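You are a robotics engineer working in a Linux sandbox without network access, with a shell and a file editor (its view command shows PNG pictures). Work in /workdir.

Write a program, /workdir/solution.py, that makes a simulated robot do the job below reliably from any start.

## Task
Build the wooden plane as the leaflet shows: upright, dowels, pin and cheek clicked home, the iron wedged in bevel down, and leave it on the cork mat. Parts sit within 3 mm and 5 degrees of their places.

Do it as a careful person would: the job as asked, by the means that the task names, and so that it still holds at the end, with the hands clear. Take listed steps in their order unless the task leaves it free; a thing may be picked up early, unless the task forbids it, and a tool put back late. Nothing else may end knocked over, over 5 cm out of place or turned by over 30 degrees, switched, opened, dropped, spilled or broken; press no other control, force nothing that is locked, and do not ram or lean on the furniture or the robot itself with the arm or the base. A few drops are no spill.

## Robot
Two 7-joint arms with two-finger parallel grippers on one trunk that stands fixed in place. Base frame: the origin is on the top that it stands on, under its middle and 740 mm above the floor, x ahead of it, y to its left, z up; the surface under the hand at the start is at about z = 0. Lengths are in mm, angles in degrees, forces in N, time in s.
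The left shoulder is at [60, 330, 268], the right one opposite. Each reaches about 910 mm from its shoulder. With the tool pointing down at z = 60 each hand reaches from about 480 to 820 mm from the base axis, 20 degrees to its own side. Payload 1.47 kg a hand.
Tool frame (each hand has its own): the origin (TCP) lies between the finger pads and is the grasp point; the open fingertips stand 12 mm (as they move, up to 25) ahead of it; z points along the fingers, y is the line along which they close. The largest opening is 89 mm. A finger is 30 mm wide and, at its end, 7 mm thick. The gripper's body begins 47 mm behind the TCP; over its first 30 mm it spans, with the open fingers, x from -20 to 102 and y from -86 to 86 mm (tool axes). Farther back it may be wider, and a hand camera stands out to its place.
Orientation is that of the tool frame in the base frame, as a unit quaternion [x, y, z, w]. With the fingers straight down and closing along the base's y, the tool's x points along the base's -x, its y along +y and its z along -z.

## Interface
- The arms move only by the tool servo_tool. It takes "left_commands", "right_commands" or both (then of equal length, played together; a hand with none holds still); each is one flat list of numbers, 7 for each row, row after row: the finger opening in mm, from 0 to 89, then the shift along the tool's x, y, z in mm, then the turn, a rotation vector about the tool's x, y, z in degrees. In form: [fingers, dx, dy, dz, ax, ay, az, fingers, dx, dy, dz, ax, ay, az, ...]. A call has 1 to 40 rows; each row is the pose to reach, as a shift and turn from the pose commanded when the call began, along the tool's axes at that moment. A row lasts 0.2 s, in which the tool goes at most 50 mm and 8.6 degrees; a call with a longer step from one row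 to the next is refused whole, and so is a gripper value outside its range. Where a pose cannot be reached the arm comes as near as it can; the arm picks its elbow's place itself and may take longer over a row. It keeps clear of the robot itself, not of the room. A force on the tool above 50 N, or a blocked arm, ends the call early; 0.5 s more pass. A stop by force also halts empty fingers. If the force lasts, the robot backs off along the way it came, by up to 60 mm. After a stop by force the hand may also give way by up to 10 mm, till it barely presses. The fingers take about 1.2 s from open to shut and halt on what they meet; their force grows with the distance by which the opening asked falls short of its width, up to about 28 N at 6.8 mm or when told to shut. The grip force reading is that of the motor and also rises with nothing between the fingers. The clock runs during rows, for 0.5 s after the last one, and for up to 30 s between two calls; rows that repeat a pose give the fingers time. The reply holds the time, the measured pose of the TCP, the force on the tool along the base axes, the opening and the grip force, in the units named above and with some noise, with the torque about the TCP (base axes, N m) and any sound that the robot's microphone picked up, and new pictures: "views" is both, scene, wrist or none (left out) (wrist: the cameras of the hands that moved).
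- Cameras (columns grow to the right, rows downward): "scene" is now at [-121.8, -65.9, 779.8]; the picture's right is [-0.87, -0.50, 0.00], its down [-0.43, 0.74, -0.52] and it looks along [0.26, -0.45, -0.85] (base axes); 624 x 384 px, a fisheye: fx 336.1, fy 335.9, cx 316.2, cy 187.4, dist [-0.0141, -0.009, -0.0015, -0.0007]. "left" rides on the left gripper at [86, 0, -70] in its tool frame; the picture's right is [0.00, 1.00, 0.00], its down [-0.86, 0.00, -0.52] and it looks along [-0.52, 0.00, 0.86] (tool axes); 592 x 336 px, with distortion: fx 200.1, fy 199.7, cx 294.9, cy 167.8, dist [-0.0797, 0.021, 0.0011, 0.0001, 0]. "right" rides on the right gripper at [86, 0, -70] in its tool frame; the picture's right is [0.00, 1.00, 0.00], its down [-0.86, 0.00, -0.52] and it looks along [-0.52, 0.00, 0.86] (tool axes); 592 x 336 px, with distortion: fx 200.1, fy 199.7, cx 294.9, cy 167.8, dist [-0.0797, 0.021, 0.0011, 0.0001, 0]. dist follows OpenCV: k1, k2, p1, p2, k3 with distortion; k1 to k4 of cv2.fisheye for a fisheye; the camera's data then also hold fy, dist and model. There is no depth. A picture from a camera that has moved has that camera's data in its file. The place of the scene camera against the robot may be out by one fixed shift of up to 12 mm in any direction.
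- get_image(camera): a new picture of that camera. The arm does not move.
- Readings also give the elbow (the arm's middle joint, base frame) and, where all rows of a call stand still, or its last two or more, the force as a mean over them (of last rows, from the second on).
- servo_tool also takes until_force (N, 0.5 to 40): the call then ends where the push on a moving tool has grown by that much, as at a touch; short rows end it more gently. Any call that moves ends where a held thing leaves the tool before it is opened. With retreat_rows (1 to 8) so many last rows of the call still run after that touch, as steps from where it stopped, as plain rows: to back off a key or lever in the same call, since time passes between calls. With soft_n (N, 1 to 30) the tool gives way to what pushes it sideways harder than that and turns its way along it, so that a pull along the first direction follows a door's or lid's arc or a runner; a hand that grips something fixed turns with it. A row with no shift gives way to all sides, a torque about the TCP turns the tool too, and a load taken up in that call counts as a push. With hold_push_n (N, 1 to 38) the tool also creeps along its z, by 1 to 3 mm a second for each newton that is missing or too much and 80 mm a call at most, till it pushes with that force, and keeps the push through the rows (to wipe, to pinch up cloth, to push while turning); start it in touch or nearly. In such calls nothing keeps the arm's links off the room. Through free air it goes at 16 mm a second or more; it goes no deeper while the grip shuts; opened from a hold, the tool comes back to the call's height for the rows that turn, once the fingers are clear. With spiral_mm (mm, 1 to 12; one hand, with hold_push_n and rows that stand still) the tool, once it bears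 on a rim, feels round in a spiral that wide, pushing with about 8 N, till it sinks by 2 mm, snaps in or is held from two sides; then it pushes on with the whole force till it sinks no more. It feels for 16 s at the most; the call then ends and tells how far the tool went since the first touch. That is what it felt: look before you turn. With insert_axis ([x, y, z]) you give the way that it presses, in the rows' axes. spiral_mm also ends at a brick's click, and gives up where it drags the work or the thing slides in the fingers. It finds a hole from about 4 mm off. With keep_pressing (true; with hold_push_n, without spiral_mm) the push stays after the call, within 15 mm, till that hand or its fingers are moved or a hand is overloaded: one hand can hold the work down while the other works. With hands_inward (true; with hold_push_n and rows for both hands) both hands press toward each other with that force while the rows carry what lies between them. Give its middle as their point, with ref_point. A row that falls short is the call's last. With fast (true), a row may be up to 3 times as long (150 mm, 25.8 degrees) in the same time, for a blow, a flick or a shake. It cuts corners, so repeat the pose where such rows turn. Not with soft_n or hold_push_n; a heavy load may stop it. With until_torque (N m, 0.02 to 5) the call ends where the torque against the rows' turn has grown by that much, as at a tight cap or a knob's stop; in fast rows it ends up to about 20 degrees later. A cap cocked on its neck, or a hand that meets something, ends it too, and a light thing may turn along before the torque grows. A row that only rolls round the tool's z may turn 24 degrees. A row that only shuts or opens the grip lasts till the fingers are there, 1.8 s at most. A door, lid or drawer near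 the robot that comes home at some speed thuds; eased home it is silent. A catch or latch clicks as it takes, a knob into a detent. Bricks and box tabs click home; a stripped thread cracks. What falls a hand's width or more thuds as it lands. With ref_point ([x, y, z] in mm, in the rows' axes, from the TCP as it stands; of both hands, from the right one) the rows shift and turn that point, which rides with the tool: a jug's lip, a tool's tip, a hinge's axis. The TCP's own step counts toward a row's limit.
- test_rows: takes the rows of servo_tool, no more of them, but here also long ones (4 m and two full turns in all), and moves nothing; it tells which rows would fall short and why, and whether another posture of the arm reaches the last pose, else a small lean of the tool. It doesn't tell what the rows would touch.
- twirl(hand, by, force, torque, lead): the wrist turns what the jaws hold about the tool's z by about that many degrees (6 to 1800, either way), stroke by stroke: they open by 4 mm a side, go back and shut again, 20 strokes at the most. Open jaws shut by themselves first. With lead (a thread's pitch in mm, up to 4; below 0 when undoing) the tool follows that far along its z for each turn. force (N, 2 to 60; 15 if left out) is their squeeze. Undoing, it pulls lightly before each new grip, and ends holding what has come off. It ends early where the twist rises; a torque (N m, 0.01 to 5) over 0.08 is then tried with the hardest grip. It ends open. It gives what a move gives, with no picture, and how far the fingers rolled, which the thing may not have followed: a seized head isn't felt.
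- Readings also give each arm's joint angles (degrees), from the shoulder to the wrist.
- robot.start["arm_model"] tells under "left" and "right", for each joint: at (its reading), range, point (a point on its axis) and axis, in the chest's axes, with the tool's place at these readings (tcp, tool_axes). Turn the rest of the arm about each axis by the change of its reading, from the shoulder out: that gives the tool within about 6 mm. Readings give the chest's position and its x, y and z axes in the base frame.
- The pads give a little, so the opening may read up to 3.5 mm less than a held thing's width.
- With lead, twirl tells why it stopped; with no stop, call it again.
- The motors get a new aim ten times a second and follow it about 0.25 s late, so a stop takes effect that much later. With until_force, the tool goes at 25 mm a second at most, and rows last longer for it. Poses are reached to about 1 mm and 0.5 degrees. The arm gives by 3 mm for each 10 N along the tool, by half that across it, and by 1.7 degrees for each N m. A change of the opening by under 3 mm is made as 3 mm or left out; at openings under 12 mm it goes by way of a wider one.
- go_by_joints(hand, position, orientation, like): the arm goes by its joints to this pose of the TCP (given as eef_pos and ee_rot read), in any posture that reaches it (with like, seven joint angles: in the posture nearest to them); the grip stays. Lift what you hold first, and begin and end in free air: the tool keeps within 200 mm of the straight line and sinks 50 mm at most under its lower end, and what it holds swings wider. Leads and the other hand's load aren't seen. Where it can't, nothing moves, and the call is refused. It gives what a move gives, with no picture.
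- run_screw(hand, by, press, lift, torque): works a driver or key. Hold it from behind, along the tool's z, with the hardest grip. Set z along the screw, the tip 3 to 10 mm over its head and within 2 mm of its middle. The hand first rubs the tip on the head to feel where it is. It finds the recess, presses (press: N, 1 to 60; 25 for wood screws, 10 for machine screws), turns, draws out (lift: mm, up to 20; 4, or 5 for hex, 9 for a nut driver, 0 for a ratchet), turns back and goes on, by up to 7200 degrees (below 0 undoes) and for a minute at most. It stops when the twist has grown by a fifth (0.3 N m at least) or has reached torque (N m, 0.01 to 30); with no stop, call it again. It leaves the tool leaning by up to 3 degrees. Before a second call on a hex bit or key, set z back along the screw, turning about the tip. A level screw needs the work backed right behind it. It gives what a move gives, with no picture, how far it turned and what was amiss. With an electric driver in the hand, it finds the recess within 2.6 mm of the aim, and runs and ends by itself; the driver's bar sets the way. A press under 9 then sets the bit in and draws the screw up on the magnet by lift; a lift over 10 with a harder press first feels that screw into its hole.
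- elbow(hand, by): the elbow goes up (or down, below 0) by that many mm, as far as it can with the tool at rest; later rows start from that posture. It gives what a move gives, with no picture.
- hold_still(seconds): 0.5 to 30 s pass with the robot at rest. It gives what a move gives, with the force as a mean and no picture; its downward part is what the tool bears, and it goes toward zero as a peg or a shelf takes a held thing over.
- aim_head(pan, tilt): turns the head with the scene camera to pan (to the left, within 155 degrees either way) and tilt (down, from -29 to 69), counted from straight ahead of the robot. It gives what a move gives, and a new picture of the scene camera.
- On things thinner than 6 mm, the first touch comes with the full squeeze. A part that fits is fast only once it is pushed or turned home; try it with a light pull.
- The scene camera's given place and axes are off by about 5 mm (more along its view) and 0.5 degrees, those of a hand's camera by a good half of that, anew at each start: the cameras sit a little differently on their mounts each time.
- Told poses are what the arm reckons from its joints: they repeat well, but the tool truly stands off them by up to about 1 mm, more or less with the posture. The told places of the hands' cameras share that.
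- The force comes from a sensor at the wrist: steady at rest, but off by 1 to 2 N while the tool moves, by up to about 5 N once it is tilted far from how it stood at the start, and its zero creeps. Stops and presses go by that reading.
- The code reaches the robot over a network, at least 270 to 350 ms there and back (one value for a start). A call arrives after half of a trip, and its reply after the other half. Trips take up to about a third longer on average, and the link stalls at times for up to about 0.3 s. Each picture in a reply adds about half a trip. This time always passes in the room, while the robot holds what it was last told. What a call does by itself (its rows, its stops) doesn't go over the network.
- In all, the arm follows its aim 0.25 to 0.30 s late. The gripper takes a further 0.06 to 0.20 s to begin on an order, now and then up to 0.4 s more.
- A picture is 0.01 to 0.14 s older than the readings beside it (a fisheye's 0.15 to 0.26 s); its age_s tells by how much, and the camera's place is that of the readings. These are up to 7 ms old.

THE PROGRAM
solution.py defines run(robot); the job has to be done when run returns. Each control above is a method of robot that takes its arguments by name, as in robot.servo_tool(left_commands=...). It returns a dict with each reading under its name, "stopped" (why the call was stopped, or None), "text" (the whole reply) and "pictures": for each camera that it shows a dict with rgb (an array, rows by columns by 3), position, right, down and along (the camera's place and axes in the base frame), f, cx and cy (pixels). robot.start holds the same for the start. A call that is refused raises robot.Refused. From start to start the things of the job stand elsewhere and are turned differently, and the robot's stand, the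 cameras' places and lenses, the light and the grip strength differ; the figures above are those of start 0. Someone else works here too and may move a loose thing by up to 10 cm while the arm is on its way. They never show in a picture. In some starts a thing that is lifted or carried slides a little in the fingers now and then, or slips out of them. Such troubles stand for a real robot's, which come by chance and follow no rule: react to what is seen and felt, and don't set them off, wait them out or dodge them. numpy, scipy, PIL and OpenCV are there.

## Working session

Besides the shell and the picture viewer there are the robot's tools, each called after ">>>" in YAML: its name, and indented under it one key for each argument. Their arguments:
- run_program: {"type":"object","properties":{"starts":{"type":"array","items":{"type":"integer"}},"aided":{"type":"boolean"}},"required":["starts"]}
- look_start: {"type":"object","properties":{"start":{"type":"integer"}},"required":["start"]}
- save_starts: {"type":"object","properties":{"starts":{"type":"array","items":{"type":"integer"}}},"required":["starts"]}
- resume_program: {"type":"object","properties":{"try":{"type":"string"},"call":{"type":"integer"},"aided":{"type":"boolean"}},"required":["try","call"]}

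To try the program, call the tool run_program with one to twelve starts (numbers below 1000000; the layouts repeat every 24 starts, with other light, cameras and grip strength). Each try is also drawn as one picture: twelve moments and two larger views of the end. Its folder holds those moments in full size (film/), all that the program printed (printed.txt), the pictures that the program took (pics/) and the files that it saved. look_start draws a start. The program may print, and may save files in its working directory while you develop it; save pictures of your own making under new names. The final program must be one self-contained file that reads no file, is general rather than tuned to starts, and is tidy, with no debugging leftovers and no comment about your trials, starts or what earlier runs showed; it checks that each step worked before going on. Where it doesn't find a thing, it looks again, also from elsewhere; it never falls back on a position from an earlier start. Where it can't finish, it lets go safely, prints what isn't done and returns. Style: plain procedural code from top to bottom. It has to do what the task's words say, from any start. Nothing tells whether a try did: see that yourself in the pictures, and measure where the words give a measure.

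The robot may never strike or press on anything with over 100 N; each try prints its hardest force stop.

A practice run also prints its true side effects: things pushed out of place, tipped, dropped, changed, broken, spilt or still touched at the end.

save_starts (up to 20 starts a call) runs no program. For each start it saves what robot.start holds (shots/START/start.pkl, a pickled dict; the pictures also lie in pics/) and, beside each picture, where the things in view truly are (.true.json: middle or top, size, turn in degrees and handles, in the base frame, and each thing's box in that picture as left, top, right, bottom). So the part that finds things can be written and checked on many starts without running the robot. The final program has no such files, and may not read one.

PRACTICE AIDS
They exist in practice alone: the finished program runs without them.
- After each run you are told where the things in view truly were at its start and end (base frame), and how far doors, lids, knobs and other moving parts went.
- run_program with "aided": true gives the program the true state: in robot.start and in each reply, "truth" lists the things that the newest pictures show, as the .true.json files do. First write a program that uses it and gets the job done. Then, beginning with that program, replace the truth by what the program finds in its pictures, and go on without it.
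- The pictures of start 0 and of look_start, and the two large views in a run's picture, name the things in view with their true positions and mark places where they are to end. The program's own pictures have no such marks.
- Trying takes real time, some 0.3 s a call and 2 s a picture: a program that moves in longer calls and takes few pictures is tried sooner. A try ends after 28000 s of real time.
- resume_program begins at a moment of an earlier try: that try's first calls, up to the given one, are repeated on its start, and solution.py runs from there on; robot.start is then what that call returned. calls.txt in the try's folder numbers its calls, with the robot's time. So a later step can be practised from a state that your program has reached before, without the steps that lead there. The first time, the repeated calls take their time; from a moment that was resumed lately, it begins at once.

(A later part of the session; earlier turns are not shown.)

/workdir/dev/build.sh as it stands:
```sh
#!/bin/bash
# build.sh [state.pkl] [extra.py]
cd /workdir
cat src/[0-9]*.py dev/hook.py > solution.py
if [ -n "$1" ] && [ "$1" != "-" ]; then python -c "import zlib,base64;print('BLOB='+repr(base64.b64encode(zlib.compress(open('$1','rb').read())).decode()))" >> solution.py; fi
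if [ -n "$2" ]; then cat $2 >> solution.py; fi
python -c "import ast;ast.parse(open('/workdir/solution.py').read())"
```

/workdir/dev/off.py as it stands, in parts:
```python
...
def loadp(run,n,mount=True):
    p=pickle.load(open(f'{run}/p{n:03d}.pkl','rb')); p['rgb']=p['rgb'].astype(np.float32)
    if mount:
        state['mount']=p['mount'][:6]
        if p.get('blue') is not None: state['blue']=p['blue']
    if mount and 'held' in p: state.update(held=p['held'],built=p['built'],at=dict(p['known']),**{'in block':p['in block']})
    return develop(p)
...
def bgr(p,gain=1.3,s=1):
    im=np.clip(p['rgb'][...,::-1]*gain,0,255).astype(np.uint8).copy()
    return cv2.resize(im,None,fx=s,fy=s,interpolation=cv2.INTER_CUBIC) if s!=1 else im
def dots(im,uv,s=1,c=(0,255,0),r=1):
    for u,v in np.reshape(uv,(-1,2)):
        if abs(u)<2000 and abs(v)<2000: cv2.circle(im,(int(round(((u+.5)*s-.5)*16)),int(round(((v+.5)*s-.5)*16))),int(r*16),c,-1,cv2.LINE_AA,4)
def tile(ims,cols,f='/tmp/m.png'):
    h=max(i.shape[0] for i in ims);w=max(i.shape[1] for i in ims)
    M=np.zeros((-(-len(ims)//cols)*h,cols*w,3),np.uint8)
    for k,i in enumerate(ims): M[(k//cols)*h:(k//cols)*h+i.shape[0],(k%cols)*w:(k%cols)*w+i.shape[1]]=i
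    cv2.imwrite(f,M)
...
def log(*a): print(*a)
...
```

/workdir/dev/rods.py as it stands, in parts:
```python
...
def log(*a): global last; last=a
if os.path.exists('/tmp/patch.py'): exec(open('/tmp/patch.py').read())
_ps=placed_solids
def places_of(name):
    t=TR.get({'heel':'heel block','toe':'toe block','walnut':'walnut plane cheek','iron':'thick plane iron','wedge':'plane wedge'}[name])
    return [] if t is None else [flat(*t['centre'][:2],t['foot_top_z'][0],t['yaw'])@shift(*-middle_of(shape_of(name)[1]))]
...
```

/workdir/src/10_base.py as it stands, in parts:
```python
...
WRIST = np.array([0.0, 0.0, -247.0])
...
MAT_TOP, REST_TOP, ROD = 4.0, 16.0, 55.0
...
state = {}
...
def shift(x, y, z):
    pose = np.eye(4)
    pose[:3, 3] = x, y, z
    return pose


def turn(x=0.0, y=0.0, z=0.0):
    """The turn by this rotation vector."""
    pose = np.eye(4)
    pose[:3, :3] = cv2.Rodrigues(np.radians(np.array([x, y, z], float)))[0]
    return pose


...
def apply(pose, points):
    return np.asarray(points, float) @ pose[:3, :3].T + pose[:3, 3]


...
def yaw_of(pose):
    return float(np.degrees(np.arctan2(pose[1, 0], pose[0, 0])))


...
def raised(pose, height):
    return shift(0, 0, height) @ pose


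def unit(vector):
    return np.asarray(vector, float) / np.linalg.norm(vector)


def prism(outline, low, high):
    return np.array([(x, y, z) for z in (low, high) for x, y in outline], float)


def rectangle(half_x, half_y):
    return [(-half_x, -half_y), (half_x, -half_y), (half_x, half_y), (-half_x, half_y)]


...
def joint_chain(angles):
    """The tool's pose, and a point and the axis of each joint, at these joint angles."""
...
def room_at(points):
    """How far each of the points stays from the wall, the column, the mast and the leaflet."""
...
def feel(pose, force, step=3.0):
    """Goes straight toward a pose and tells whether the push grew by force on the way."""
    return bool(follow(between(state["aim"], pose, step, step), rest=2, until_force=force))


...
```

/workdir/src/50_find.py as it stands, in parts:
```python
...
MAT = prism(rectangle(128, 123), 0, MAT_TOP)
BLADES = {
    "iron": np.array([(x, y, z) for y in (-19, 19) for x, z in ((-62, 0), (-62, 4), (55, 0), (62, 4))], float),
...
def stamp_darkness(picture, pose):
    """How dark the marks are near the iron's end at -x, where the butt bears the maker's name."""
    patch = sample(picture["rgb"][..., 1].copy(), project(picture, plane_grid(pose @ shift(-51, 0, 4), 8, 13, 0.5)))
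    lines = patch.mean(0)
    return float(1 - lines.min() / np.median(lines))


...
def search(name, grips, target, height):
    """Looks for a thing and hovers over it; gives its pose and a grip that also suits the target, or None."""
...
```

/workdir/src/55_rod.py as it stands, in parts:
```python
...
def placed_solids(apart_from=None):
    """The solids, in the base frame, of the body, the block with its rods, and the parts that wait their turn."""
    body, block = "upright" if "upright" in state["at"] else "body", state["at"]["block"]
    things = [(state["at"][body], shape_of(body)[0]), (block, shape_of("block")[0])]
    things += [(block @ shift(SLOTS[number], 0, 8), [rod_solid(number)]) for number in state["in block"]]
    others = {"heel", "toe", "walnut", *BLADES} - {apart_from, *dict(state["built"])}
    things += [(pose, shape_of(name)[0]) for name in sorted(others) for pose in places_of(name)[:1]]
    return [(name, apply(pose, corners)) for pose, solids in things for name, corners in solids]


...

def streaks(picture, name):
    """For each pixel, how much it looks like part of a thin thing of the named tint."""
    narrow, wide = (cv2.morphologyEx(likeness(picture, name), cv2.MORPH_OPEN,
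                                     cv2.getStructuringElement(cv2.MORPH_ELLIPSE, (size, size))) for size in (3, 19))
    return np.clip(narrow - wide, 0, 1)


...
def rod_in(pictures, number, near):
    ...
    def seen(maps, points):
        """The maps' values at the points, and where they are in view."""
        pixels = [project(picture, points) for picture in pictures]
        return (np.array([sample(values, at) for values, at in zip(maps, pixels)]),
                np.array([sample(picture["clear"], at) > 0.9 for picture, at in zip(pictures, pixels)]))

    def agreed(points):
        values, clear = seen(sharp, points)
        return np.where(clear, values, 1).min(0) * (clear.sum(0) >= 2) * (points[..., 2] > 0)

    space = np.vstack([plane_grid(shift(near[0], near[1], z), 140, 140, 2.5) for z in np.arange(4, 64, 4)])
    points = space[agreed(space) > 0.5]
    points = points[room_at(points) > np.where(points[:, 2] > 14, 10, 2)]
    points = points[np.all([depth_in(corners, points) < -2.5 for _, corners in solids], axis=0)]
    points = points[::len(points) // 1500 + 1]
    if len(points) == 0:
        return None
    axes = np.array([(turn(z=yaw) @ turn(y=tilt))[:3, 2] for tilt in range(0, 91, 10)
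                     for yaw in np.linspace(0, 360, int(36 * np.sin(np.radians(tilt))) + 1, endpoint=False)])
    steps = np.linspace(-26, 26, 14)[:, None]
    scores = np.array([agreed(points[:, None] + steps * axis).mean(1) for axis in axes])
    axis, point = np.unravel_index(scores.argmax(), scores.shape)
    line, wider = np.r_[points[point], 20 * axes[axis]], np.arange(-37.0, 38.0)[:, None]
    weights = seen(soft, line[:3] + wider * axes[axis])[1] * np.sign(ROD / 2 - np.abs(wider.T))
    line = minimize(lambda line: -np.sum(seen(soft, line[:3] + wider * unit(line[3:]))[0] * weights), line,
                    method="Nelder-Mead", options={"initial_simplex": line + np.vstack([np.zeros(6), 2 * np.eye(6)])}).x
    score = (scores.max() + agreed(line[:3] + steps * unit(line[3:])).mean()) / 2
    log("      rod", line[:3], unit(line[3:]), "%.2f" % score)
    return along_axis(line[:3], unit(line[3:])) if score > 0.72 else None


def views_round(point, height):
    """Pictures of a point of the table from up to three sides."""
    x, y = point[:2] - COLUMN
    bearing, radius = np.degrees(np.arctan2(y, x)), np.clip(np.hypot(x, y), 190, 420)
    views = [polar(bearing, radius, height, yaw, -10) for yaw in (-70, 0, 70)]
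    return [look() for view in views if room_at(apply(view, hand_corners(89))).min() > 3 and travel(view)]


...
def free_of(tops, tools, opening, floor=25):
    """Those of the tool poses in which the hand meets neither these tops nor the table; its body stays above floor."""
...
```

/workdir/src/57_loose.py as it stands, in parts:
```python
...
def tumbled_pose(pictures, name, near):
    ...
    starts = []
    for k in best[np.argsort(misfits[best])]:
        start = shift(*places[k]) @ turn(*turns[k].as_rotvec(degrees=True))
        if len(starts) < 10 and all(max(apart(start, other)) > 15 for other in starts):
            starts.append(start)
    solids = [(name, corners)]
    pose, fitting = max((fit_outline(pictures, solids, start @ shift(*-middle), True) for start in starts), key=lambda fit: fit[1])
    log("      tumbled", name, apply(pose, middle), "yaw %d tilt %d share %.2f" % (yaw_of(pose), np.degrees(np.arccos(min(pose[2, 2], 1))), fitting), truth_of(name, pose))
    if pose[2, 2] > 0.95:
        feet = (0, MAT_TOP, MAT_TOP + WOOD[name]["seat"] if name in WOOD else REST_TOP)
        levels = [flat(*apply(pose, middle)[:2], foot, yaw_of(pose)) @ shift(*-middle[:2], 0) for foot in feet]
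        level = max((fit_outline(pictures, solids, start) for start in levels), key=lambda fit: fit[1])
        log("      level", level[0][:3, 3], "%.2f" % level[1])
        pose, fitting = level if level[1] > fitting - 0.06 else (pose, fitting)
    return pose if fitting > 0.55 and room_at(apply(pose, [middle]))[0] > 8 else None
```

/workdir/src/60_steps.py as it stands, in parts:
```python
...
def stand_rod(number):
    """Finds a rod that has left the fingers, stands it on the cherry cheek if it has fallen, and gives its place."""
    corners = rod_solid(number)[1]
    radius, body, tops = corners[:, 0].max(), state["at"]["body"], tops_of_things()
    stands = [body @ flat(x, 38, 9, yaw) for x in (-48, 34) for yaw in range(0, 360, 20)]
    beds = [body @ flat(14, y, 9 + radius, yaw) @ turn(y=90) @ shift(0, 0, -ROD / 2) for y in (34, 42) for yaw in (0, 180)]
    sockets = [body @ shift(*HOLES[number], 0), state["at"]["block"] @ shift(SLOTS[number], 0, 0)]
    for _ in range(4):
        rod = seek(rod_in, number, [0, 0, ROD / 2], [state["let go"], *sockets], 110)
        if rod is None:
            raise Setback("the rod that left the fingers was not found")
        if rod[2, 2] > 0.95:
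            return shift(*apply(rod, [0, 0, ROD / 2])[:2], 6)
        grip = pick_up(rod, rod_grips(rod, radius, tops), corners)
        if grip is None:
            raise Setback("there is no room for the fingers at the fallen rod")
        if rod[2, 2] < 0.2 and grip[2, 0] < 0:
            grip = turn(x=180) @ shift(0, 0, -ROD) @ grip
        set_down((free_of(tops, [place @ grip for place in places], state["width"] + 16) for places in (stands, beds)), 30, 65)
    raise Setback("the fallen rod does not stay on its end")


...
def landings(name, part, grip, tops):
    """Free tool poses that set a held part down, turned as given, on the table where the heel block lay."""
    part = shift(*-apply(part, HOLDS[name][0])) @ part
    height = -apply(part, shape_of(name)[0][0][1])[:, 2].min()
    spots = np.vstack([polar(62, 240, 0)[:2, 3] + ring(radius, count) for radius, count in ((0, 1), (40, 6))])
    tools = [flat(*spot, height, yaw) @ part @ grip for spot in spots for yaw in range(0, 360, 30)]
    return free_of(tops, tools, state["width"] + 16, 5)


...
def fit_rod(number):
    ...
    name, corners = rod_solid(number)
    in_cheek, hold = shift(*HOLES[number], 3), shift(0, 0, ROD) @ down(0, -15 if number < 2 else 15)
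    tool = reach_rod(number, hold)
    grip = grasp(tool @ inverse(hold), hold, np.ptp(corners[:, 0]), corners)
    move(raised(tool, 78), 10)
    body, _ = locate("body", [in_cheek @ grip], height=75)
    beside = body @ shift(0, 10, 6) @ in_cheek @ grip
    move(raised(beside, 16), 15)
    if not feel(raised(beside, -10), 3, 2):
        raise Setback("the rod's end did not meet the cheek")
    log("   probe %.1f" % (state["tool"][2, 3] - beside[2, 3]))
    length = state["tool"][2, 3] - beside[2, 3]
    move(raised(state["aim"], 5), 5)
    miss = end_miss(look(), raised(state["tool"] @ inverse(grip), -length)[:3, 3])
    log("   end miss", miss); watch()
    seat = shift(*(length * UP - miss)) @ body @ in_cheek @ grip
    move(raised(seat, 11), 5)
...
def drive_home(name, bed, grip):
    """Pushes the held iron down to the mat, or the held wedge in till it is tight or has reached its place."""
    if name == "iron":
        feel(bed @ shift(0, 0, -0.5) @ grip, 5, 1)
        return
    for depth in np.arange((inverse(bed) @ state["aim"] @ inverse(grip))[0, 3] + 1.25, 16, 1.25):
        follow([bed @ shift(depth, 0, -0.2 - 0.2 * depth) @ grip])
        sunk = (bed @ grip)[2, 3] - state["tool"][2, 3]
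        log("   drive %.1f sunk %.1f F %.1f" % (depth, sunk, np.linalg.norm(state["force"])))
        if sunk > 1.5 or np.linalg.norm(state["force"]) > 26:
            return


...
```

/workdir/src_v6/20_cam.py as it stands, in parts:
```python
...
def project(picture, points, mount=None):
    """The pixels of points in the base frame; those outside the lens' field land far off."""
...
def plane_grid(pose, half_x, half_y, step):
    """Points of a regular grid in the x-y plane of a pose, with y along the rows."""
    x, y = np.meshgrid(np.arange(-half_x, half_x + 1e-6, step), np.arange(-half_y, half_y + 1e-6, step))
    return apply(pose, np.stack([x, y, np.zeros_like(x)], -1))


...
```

View /tmp/m.png

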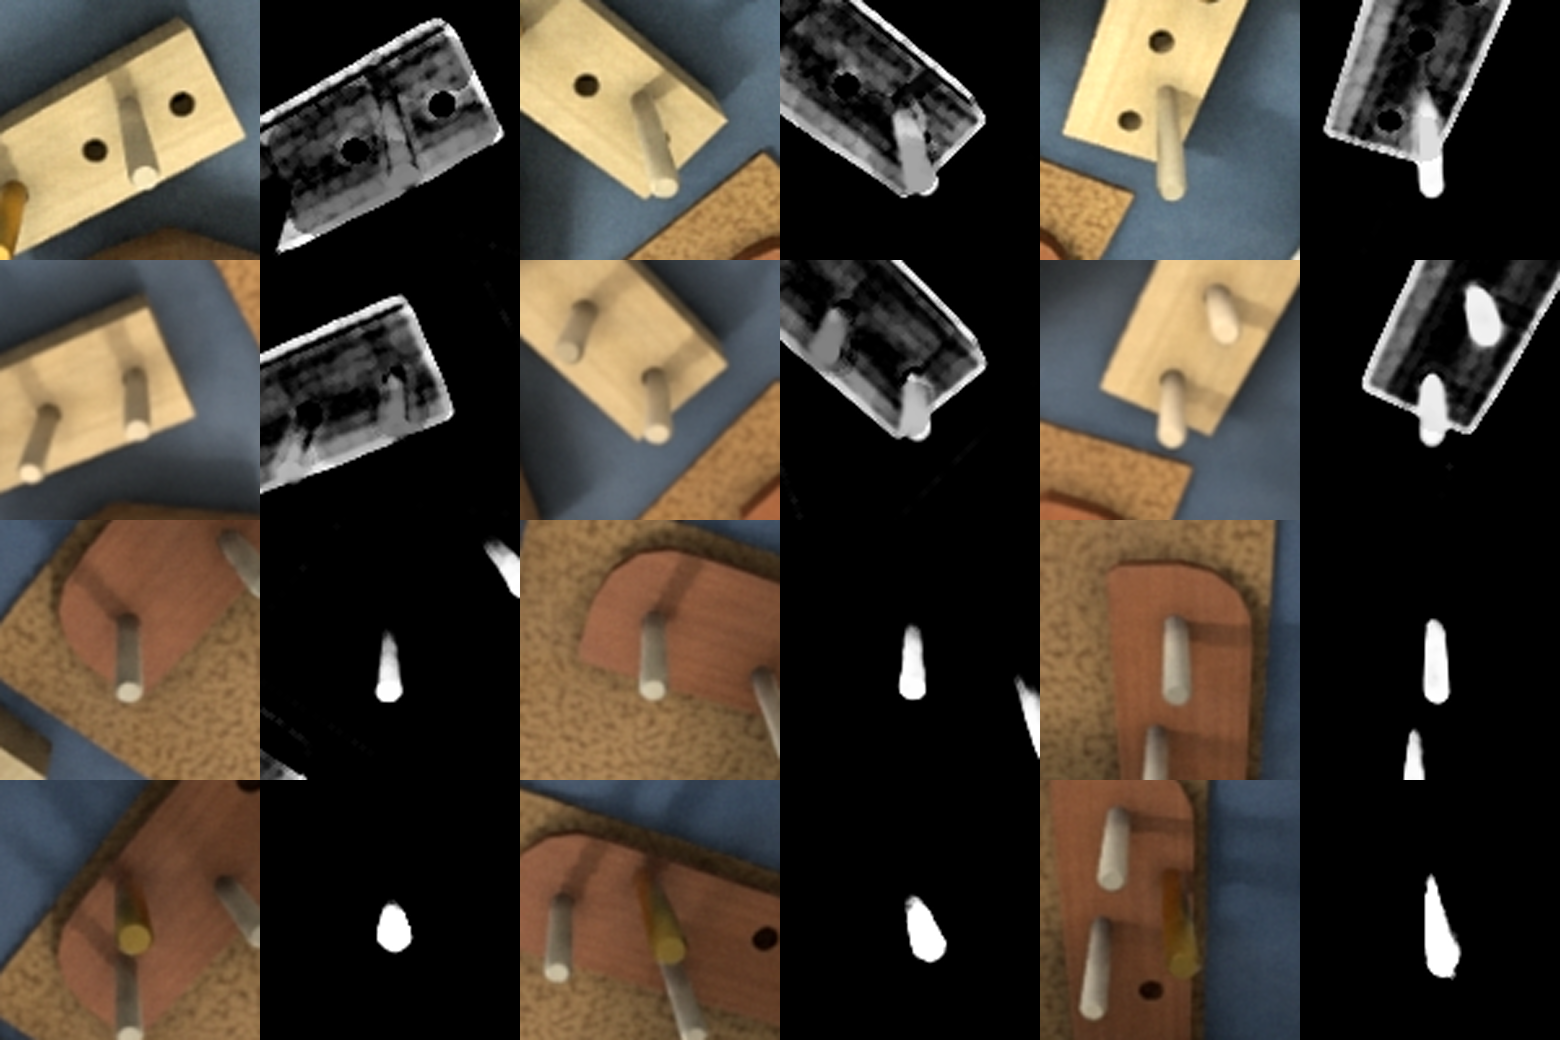

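```bash
cd /workdir; mk(){ python - "$@" <<'E'
import sys,re
s=open('/workdir/src/55_rod.py').read()
bias,norm=sys.argv[1],sys.argv[2]
a=s.index('def streaks'); b=s.index('def views_round'); s=s[a:b]
s=s.replace("agreed(points[:, None] + steps * axis).mean(1) for axis","agreed(points[:, None] + steps * axis).mean(1) * (%s if axis[2] > 0.99 else 1) for axis"%bias)
s=s.replace("score = (scores.max() + agreed(line[:3] + steps * unit(line[3:])).mean()) / 2","score = (scores.max() + agreed(line[:3] + steps * unit(line[3:])).mean() * (%s if abs(unit(line[3:])[2]) > 0.95 else 1)) / 2"%bias)
s=s.replace("np.clip(narrow - wide, 0, 1)","np.clip((narrow - wide) / (1 - %s * wide), 0, 1)"%norm)
open('/tmp/patch.py','w').write(s)
E
}; for v in "1.35 0" "1.35 0.7" "1.5 0.5"; do mk $v; echo == $v; python dev/rods.py; done
```

```text
== 1.35 0
Counter({'ok': 60, 'MISS': 14, 'none': 11, 'WRONG': 2})
MISS 043_start26 0 [18, 19, 20] 0.62 true ([272.0, -161.0, 36.0], 0) err None
MISS 043_start26 0 [24, 25, 26] 0.64 true ([272.0, -161.0, 36.0], 0) err None
WRONG 043_start26 0 [30, 31, 32] 0.75 true ([272.0, -161.0, 36.0], 0) err [ 36.1 107.1 -18.1]
MISS 043_start26 0 [36, 37, 38] 0.59 true ([272.0, -161.0, 36.0], 0) err None
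MISS 043_start26 0 [43, 44, 45] 0.51 true ([270.0, -157.0, 36.0], 0) err None
MISS 052_start13 1 [22, 23, 24] 0.39 true ([281.0, -142.0, 52.0], 0) err None
MISS 052_start13 1 [28, 29, 30] 0.53 true ([281.0, -142.0, 52.0], 0) err None
MISS 052_start13 1 [34, 35, 36] 0.60 true ([281.0, -142.0, 52.0], 0) err None
WRONG 052_start13 1 [40, 41, 42] 0.94 true None err None
MISS 052_start13 1 [43, 44, 45] 0.60 true ([281.0, -142.0, 52.0], 0) err None
MISS 052_start13 1 [49, 50, 51] 0.55 true ([281.0, -143.0, 52.0], 0) err None
MISS 052_start13 3 [145, 146, 147] 0.50 true ([274.0, -63.0, 52.0], 0) err None
MISS 052_start13 3 [151, 152, 153] 0.53 true ([274.0, -63.0, 52.0], 0) err None
MISS 052_start13 3 [157, 158, 159] 0.57 true ([274.0, -63.0, 52.0], 0) err None
MISS 052_start13 3 [171, 172, 173] 0.66 true ([274.0, -63.0, 52.0], 0) err None
MISS 052_start7 3 [47, 48, 49] 0.57 true ([259.0, -260.0, 36.0], 0) err None
ok scores ['0.86', '0.88', '0.89', '0.91', '0.91', '0.92', '0.92', '0.93', '0.93', '0.93', '0.93', '0.94']
none scores ['0.36', '0.37', '0.39', '0.43', '0.43', '0.43', '0.45', '0.47', '0.48', '0.48', '0.54']
[[ 0.52  0.42  2.84]
 [ 1.29  1.16  9.63]
 [ 3.    4.4  10.41]]
== 1.35 0.7
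Counter({'ok': 70, 'none': 11, 'MISS': 4, 'WRONG': 2})
MISS 043_start26 0 [18, 19, 20] 0.63 true ([272.0, -161.0, 36.0], 0) err None
MISS 043_start26 0 [24, 25, 26] 0.67 true ([272.0, -161.0, 36.0], 0) err None
WRONG 043_start26 0 [30, 31, 32] 0.77 true ([272.0, -161.0, 36.0], 0) err [ 36.1 107.  -17.7]
MISS 043_start26 0 [36, 37, 38] 0.63 true ([272.0, -161.0, 36.0], 0) err None
WRONG 052_start13 1 [40, 41, 42] 0.94 true None err None
MISS 052_start7 3 [47, 48, 49] 0.47 true ([259.0, -260.0, 36.0], 0) err None
ok scores ['0.78', '0.78', '0.79', '0.82', '0.82', '0.83', '0.84', '0.85', '0.86', '0.87', '0.88', '0.89']
none scores ['0.36', '0.37', '0.39', '0.43', '0.43', '0.43', '0.47', '0.48', '0.48', '0.60', '0.61']
[[ 0.62  0.43  3.84]
 [ 1.37  1.27 10.04]
 [ 2.61  4.33 13.24]]
== 1.5 0.5
Counter({'ok': 70, 'none': 11, 'MISS': 4, 'WRONG': 2})
MISS 043_start26 0 [18, 19, 20] 0.64 true ([272.0, -161.0, 36.0], 0) err None
MISS 043_start26 0 [24, 25, 26] 0.66 true ([272.0, -161.0, 36.0], 0) err None
WRONG 043_start26 0 [30, 31, 32] 0.76 true ([272.0, -161.0, 36.0], 0) err [ 36.1 106.9 -17.6]
MISS 043_start26 0 [36, 37, 38] 0.62 true ([272.0, -161.0, 36.0], 0) err None
WRONG 052_start13 1 [40, 41, 42] 1.01 true None err None
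MISS 052_start7 3 [47, 48, 49] 0.60 true ([259.0, -260.0, 36.0], 0) err None
ok scores ['0.76', '0.77', '0.78', '0.80', '0.81', '0.83', '0.85', '0.86', '0.87', '0.90', '0.90', '0.91']
none scores ['0.36', '0.37', '0.39', '0.43', '0.43', '0.43', '0.45', '0.47', '0.48', '0.48', '0.51']
[[ 0.56  0.43  3.82]
 [ 1.43  1.27 10.03]
 [ 3.22  4.38 14.1 ]]
```

```bash
cd /workdir; grep -A3 "look 42 " runs/052_start13/log.txt | cut -c1-200; python - <<'E'
exec(open('dev/off.py').read())
import re
L=open('runs/052_start13/log.txt').read().split('look 42 ')[1].split('\n')[1]
c=np.array(re.search(r'\[(.*?)\]',L).group(1).split(),float)
ims=[]
for n in (40,41,42):
    p=loadp('runs/052_start13',n); im=bgr(p,1.2); dots(im,project(p,c),1,(0,255,0),2); ims.append(im)
tile(ims,3)
E
```

```text
   look 42 views_round<seek
      rod [ 280.24 -143.1    53.  ] [-0.02  0.02  1.  ] 0.82
134 travel<views_round<seek  t319 [279.9, -142.9, 109.5] F [0.0, -0.4, 0.3] w 88.9 q 69 -28 -25 163 -31 45 99  
   look 43 views_round<seek
```

View /tmp/m.png

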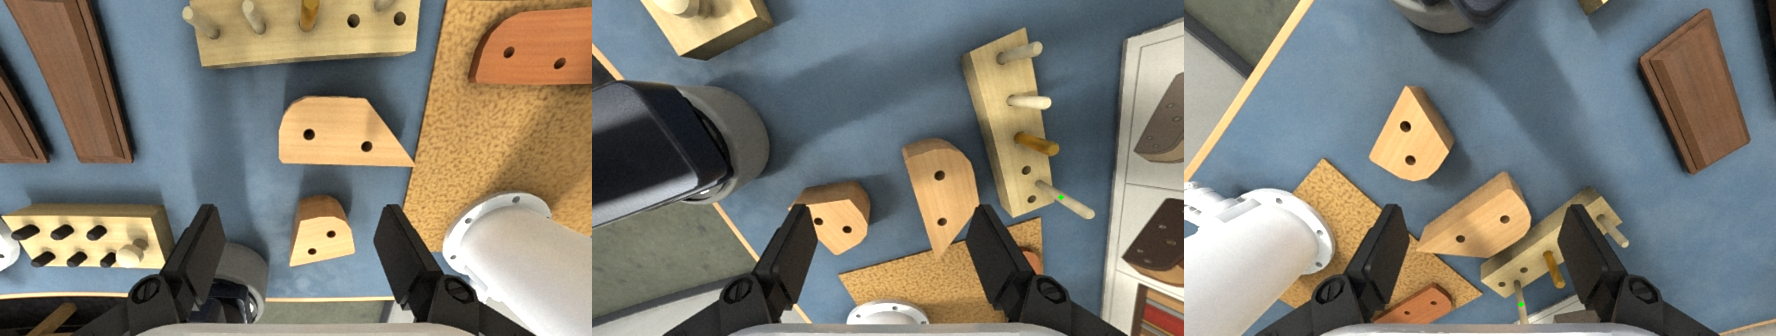

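```bash
cd /workdir; rm /tmp/patch.py; python - <<'E'
import re
def sub(f,a,b):
    s=open(f).read(); assert s.count(a)==1,(f,a,s.count(a)); open(f,'w').write(s.replace(a,b))
f='src/55_rod.py'
sub(f,"np.clip(narrow - wide, 0, 1)","np.clip((narrow - wide) / (1 - 0.7 * wide), 0, 1)")
sub(f,'''    space = np.vstack([plane_grid(shift(near[0], near[1], z), 140, 140, 2.5) for z in np.arange(4, 64, 4)])
''','''    def score_of(middles, axis):
        """A standing rod's foot lies in shade, so less of it has to be seen."""
        return agreed(middles[:, None] + np.linspace(-26, 26, 14)[:, None] * axis).mean(1) * (1.35 if abs(axis[2]) > 0.99 else 1)

    space = np.vstack([plane_grid(shift(near[0], near[1], z), 140, 140, 2.5) for z in np.arange(4, 64, 4)])
''')
sub(f,'''    steps = np.linspace(-26, 26, 14)[:, None]
    scores = np.array([agreed(points[:, None] + steps * axis).mean(1) for axis in axes])
''','''    scores = np.array([score_of(points, axis) for axis in axes])
''')
sub(f,"score = (scores.max() + agreed(line[:3] + steps * unit(line[3:])).mean()) / 2","score = (scores.max() + score_of(line[None, :3], unit(line[3:]))[0]) / 2")
sub(f,'''    """The solids, in the base frame, of the body, the block with its rods, and the parts that wait their turn."""''',
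'''    """The solids, in the base frame, of the body, the block with its rods, the rest and the parts that wait."""''')
sub(f,'''    return [(name, apply(pose, corners)) for pose, solids in things''','''    sites = [pose for name in BLADES for pose in ([state["sites"][name]] if name in state["sites"] else places_of(name)[:1])]
    things += [(pose, [("rest", corners) for corners in HALF_REST]) for pose in sites if pose[2, 3] > REST_TOP - 1]
    return [(name, apply(pose, corners)) for pose, solids in things''')
sub('src/50_find.py','''BLADES = {''','''HALF_REST = [prism(rectangle(45, 35), -16, -12)] + [prism(rectangle(5, 35), -12, 0) + [x, 0, 0] for x in (-26, 26)]
BLADES = {''')
f='src/60_steps.py'
sub(f,'''            return shift(*apply(rod, [0, 0, ROD / 2])[:2], 6)
''','''            place = apply(rod, [0, 0, ROD / 2])[:2]
            return shift(*place, tops[np.linalg.norm(tops[:, :2] - place, axis=1) < 2.5, 2].max(initial=11) - 5)
''')
sub(f,"feel(raised(beside, -10), 3, 2)","feel(raised(beside, -14), 3, 2)")
f='src/57_loose.py'
sub(f,'''    if pose[2, 2] > 0.95:
''','''    if name == "iron":
        pose = max((pose, pose @ turn(z=180)), key=lambda way: sum(stamp_darkness(picture, way) for picture in pictures))
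    if pose[2, 2] > 0.95:
''')
E
sed -i "s/state.update(held=p\['held'\],built/state.update(sites={},held=p['held'],built/" dev/off.py; python dev/rods.py
```

```text
Counter({'ok': 69, 'none': 11, 'MISS': 5, 'WRONG': 2})
MISS 043_start26 0 [18, 19, 20] 0.63 true ([272.0, -161.0, 36.0], 0) err None
MISS 043_start26 0 [24, 25, 26] 0.67 true ([272.0, -161.0, 36.0], 0) err None
WRONG 043_start26 0 [30, 31, 32] 0.77 true ([272.0, -161.0, 36.0], 0) err [ 36.1 107.  -17.7]
MISS 043_start26 0 [36, 37, 38] 0.63 true ([272.0, -161.0, 36.0], 0) err None
WRONG 052_start13 1 [40, 41, 42] 0.94 true None err None
MISS 052_start13 3 [163, 164, 165] 0.71 true ([274.0, -63.0, 52.0], 0) err None
MISS 052_start7 3 [47, 48, 49] 0.47 true ([259.0, -260.0, 36.0], 0) err None
ok scores ['0.78', '0.78', '0.79', '0.82', '0.82', '0.84', '0.85', '0.86', '0.86', '0.87', '0.88', '0.89']
none scores ['0.36', '0.37', '0.39', '0.43', '0.43', '0.43', '0.47', '0.48', '0.48', '0.60', '0.61']
[[ 0.6   0.43  3.83]
 [ 1.31  1.28 10.05]
 [ 2.02  4.33 13.24]]
```

```bash
cd /workdir; grep -E "^59[0-7] " runs/052_start8/log.txt | cut -c1-420; grep -B8 -E "^590 " runs/052_start8/log.txt | cut -c1-250; grep -i -h "hardest" runs/05*/printed.txt runs/05*/*.txt 2>/dev/null | sort | uniq -c | head; ls runs/052_start8 | grep -v pkl
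```

```text
590 feel<grasp<grasp {'until_force': 8} t1296 [254.7, -209.3, 62.9] F [-0.4, -0.3, -0.4] w 65.6 q 102 -84 -80 159 -67 92 -19  
591 set_fingers<grasp<grasp  t1298 [254.7, -209.3, 63.0] F [-0.9, -0.2, 0.0] w 52.0 q 102 -84 -80 159 -67 92 -19  
592 move<pick_up<retrieve  t1301 [254.0, -209.3, 147.5] F [-0.5, -0.3, -1.6] w 52.0 q 104 -84 -62 153 -51 100 -17  
594 travel<hover_over<set_down  t1312 [193.6, -106.9, 107.0] F [0.4, 1.2, -1.5] w 52.0 q 154 -96 -92 116 -34 116 -102 stopped in row 31 : the arm was blocked; the commanded pose is now the measured one {'the right forearm leant on something, up to 15 N': '', 'stops so far': 1}
595 go_by_joints REFUSED it found no way there; nothing moved
596 take_posture<travel<hover_over  t1314 [193.4, -106.7, 107.2] F [0.6, 1.1, -1.8] w 52.0 q 155 -97 -93 114 -33 117 -102  {'the right forearm leant on something, up to 15 N': '', 'stops so far': 1}
582 travel<views_round<seek  t1276 [243.0, -221.4, 190.0] F [-1.6, -0.2, -0.4] w 88.4 q 79 -86 -36 168 -43 87 41  
   look 101 views_round<seek
584 travel<views_round<seek  t1281 [243.4, -221.5, 189.9] F [-1.2, -0.2, -0.9] w 88.4 q 92 -99 -49 161 -49 101 -21  
   look 102 views_round<seek
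      tumbled toe [ 250.02 -211.15   41.91] yaw -50 tilt 68 share 0.78 ERR [  3.12 -18.36] 0.7
   costs [0.23 0.61 0.91 1.28 1.36 1.73 2.18 2.52 2.52 3.13 3.45 3.39]
587 travel<hover_over<pick_up  t1290 [254.2, -208.9, 147.3] F [-0.5, -0.3, -0.7] w 65.6 q 105 -84 -63 153 -51 100 -17  
589 move<grasp<grasp  t1291 [266.2, -206.4, 116.1] F [-0.7, -0.6, -0.2] w 65.6 q 105 -84 -69 154 -57 97 -18  
590 feel<grasp<grasp {'until_force': 8} t1296 [254.7, -209.3, 62.9] F [-0.4, -0.3, -0.4] w 65.6 q 102 -84 -80 159 -67 92 -19  
calls.txt
film
film.png
log.txt
pics
printed.txt
solution.py
```

```bash
cd /workdir; for f in runs/0[2-5]*/log.txt; do grep -m1 -H -E "leant|knock|struck" $f | cut -c1-330; done; grep -l -E "leant" runs/049*/* 2>/dev/null; head -5 runs/049_start120/calls.txt; cat runs/049_start120/printed.txt
```

```text
runs/052_start8/log.txt:594 travel<hover_over<set_down  t1312 [193.6, -106.9, 107.0] F [0.4, 1.2, -1.5] w 52.0 q 154 -96 -92 116 -34 116 -102 stopped in row 31 : the arm was blocked; the commanded pose is now the measured one {'the right forearm leant on something, up to 15 N': '', 'stops so far': 1}
1 3.0 s servo_tool
2 4.3 s servo_tool
3 10.6 s servo_tool
4 10.9 s get_image
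5 14.0 s servo_tool
The plane is built.
```

```bash
cd /workdir; python - <<'E'
exec(open('dev/off.py').read())
import re
for q in ([104,-84,-62,153,-51,100,-17],[154,-96,-92,116,-34,116,-102]):
    t,P,A=joint_chain(np.array(q,float)); print(t[:3,3],yaw_of(t),t[:3,2]); print(P.round())
print(state['model']['range'])
# elbow extremes in normal runs
import glob
rows=[]
for f in glob.glob('runs/04[3-8]_*/log.txt')+glob.glob('runs/05*/log.txt'):
    step=None; inj=False
    for l in open(f):
        if l.startswith('==== STEP'): step=int(l.split()[2]); inj=False
        if 'SETBACK' in l: inj=True
        m=re.search(r' q ((?:-?\d+ ){7})',l)
        if m and 'take_posture' not in l and 'release' not in l and 'set_fingers' not in l:
            q=np.array(m.group(1).split(),float)
            if abs(q[2])>55 or q[1]<-85:
                t,P,A=joint_chain(q); rows.append((*P[3],inj,step,f,l[:40],q))
rows.sort(key=lambda r:r[2])
for r in rows[:12]: print(np.round(r[:3]),*r[3:])
print()
rows.sort(key=lambda r:np.hypot(r[0],r[1]))
for r in rows[:12]: print(np.round(r[:3]),*r[3:])
E
```

```text
[ 261.27 -210.62  153.94] 98.79420297541303 [-0.2  -0.02 -0.98]
[[  60. -330.  268.]
 [  60. -330.  268.]
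 [ 131. -613.  299.]
 [ 175. -599.  323.]
 [ 300. -280.  400.]
 [ 300. -280.  400.]
 [ 291. -207.  301.]]
[ 195.64 -106.07  112.78] -151.82563801110618 [-0.8  -0.43 -0.42]
[[  60. -330.  268.]
 [  60. -330.  268.]
 [ 322. -458.  237.]
 [ 345. -410.  236.]
 [ 421.  -68.  232.]
 [ 421.  -68.  232.]
 [ 315.  -41.  176.]]
[[-175.0, 175.0], [-116.0, 118.0], [-175.0, 175.0], [-3.0, 181.0], [-175.0, 175.0], [-95.0, 178.0], [-175.0, 175.0]]
[ 259. -527.  168.] True 7 runs/047_start11/log.txt 229 travel<hover_over<search  t465 [77.3 [ 126. -115.  -60.  180.  -70.   93.   24.]
[ 259. -527.  168.] True 7 runs/047_start11/log.txt 230 travel<hover_over<search  t466 [77.5 [ 126. -115.  -60.  180.  -70.   93.   24.]
[  30. -610.  171.] False None runs/048_start15/log.txt 107 travel  t260 [208.6, -149.9, 185.4]  [  75. -115.  -55.  181.  -54.   82.   89.]
[  36. -621.  208.] False None runs/048_start15/log.txt 111 move  t265 [210.2, -150.8, 215.2] F  [  78. -109.  -45.  176.  -45.   78.   89.]
[ -42. -605.  214.] True 6 runs/052_start8/log.txt 391 feel<set_down<stand_rod {'until_forc [  60.  -97. -110.  137.  -35.   87.  -97.]
[ -41. -605.  217.] True 6 runs/052_start8/log.txt 390 move<set_down<stand_rod  t851 [288.1 [  60.  -97. -107.  138.  -33.   88.  -95.]
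[ -92. -581.  218.] True 7 runs/052_start7/log.txt 412 travel<hover_over<set_down  t950 [18 [  49.  -97. -106.  178.  -54.   71. -147.]
[ 346. -401.  222.] True 8 runs/052_start8/log.txt 599 feel<set_down<retrieve {'until_force [ 156.  -97. -101.  112.  -39.  113. -109.]
[-103. -575.  223.] True 7 runs/052_start7/log.txt 419 move<set_down<retrieve  t963 [196.8, [  46.  -98.  -95.  173.  -41.   79. -151.]
[-179. -502.  224.] True 3 runs/052_start13/log.txt 99 travel<views_round<seek  t213 [246.2, [  27. -104.  -58.  181.  -65.   96.   44.]
[ 346. -401.  227.] True 8 runs/052_start8/log.txt 598 move<set_down<retrieve  t1316 [193.2 [ 156.  -96. -101.  112.  -38.  113. -109.]
[-106. -574.  229.] True 7 runs/043_start29/log.txt 223 travel<fit_wood  t422 [257.1, -283.4 [  46. -101.  -71.  171.  -54.   88.  -49.]

[-110.  -87.  293.] True 8 runs/043_start34/log.txt 580 travel<hover_over<search  t1242 [2.5 [-64. -90. -62. 176. -68.  67.  12.]
[-112.  -88.  287.] True 8 runs/043_start34/log.txt 585 travel<hover_over<search  t1248 [42. [-63. -92. -56. 181. -64.  68.  18.]
[-119.  -93.  286.] True 8 runs/043_start34/log.txt 347 travel<hover_over<search  t692 [3.1, [-62. -91. -64. 175. -68.  69.   9.]
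[ -39. -153.  486.] True 6 runs/052_start10/log.txt 325 feel<set_down<stand_rod {'until_forc [-48. -37. 121. 152. -19.  67. 147.]
[ -40. -153.  485.] True 6 runs/052_start10/log.txt 324 move<set_down<stand_rod  t740 [268.7 [-48. -37. 122. 151. -19.  67. 147.]
[-136. -106.  266.] True 9 runs/051_start4/log.txt 395 feel<set_down<retrieve {'until_force [ -59.  -89.  -98.  178. -107.   76.   35.]
[-136. -106.  265.] True 9 runs/051_start4/log.txt 394 move<set_down<retrieve  t810 [0.3, - [ -59.  -90.  -93.  178. -102.   77.   34.]
[-146. -115.  253.] True 9 runs/051_start4/log.txt 399 move<set_down<retrieve  t819 [-0.8,  [-56. -96. -73. 177. -83.  84.  35.]
[-149. -119.  248.] True 9 runs/051_start4/log.txt 392 travel<hover_over<set_down  t808 [0. [-55. -97. -72. 177. -82.  85.  35.]
[ -83. -185.  485.] False None runs/048_start15/log.txt 48 move<grasp  t110 [-9.6, -562.9, 78.1] [-58. -48. -58. 169. -51.  55.  16.]
[-115. -170.  448.] False 9 runs/046_start42/log.txt 256 move<fit_wood  t507 [58.3, -600.5, 1 [-53. -58. -56. 173. -57.  47.  15.]
[ -22. -210.  528.] True 6 runs/052_start10/log.txt 322 travel<hover_over<set_down  t738 [26 [-35. -25. 105. 153. -28.  78. 149.]
```

```bash
cd /workdir; python - <<'E'
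def sub(f,a,b):
    s=open(f).read(); assert s.count(a)==1,(f,a,s.count(a)); open(f,'w').write(s.replace(a,b))
sub('src/60_steps.py','''    return free_of(tops, tools, state["width"] + 16, 5)''','''    return free_of(tops, [tool for tool in tools if room_at(apply(tool, [WRIST]))[0] > 100], state["width"] + 16, 5)''')
E
(cat dev/inject.py; echo "DROPS={3:(8,24),5:(8,22),6:(8,22),7:(7,28),8:(7,32),9:(7,32),13:(8,30),14:(8,30)}; CHANCE=0.6; TRIES=6") > /tmp/x.py; dev/build.sh - /tmp/x.py
```

```text
(no output)
```

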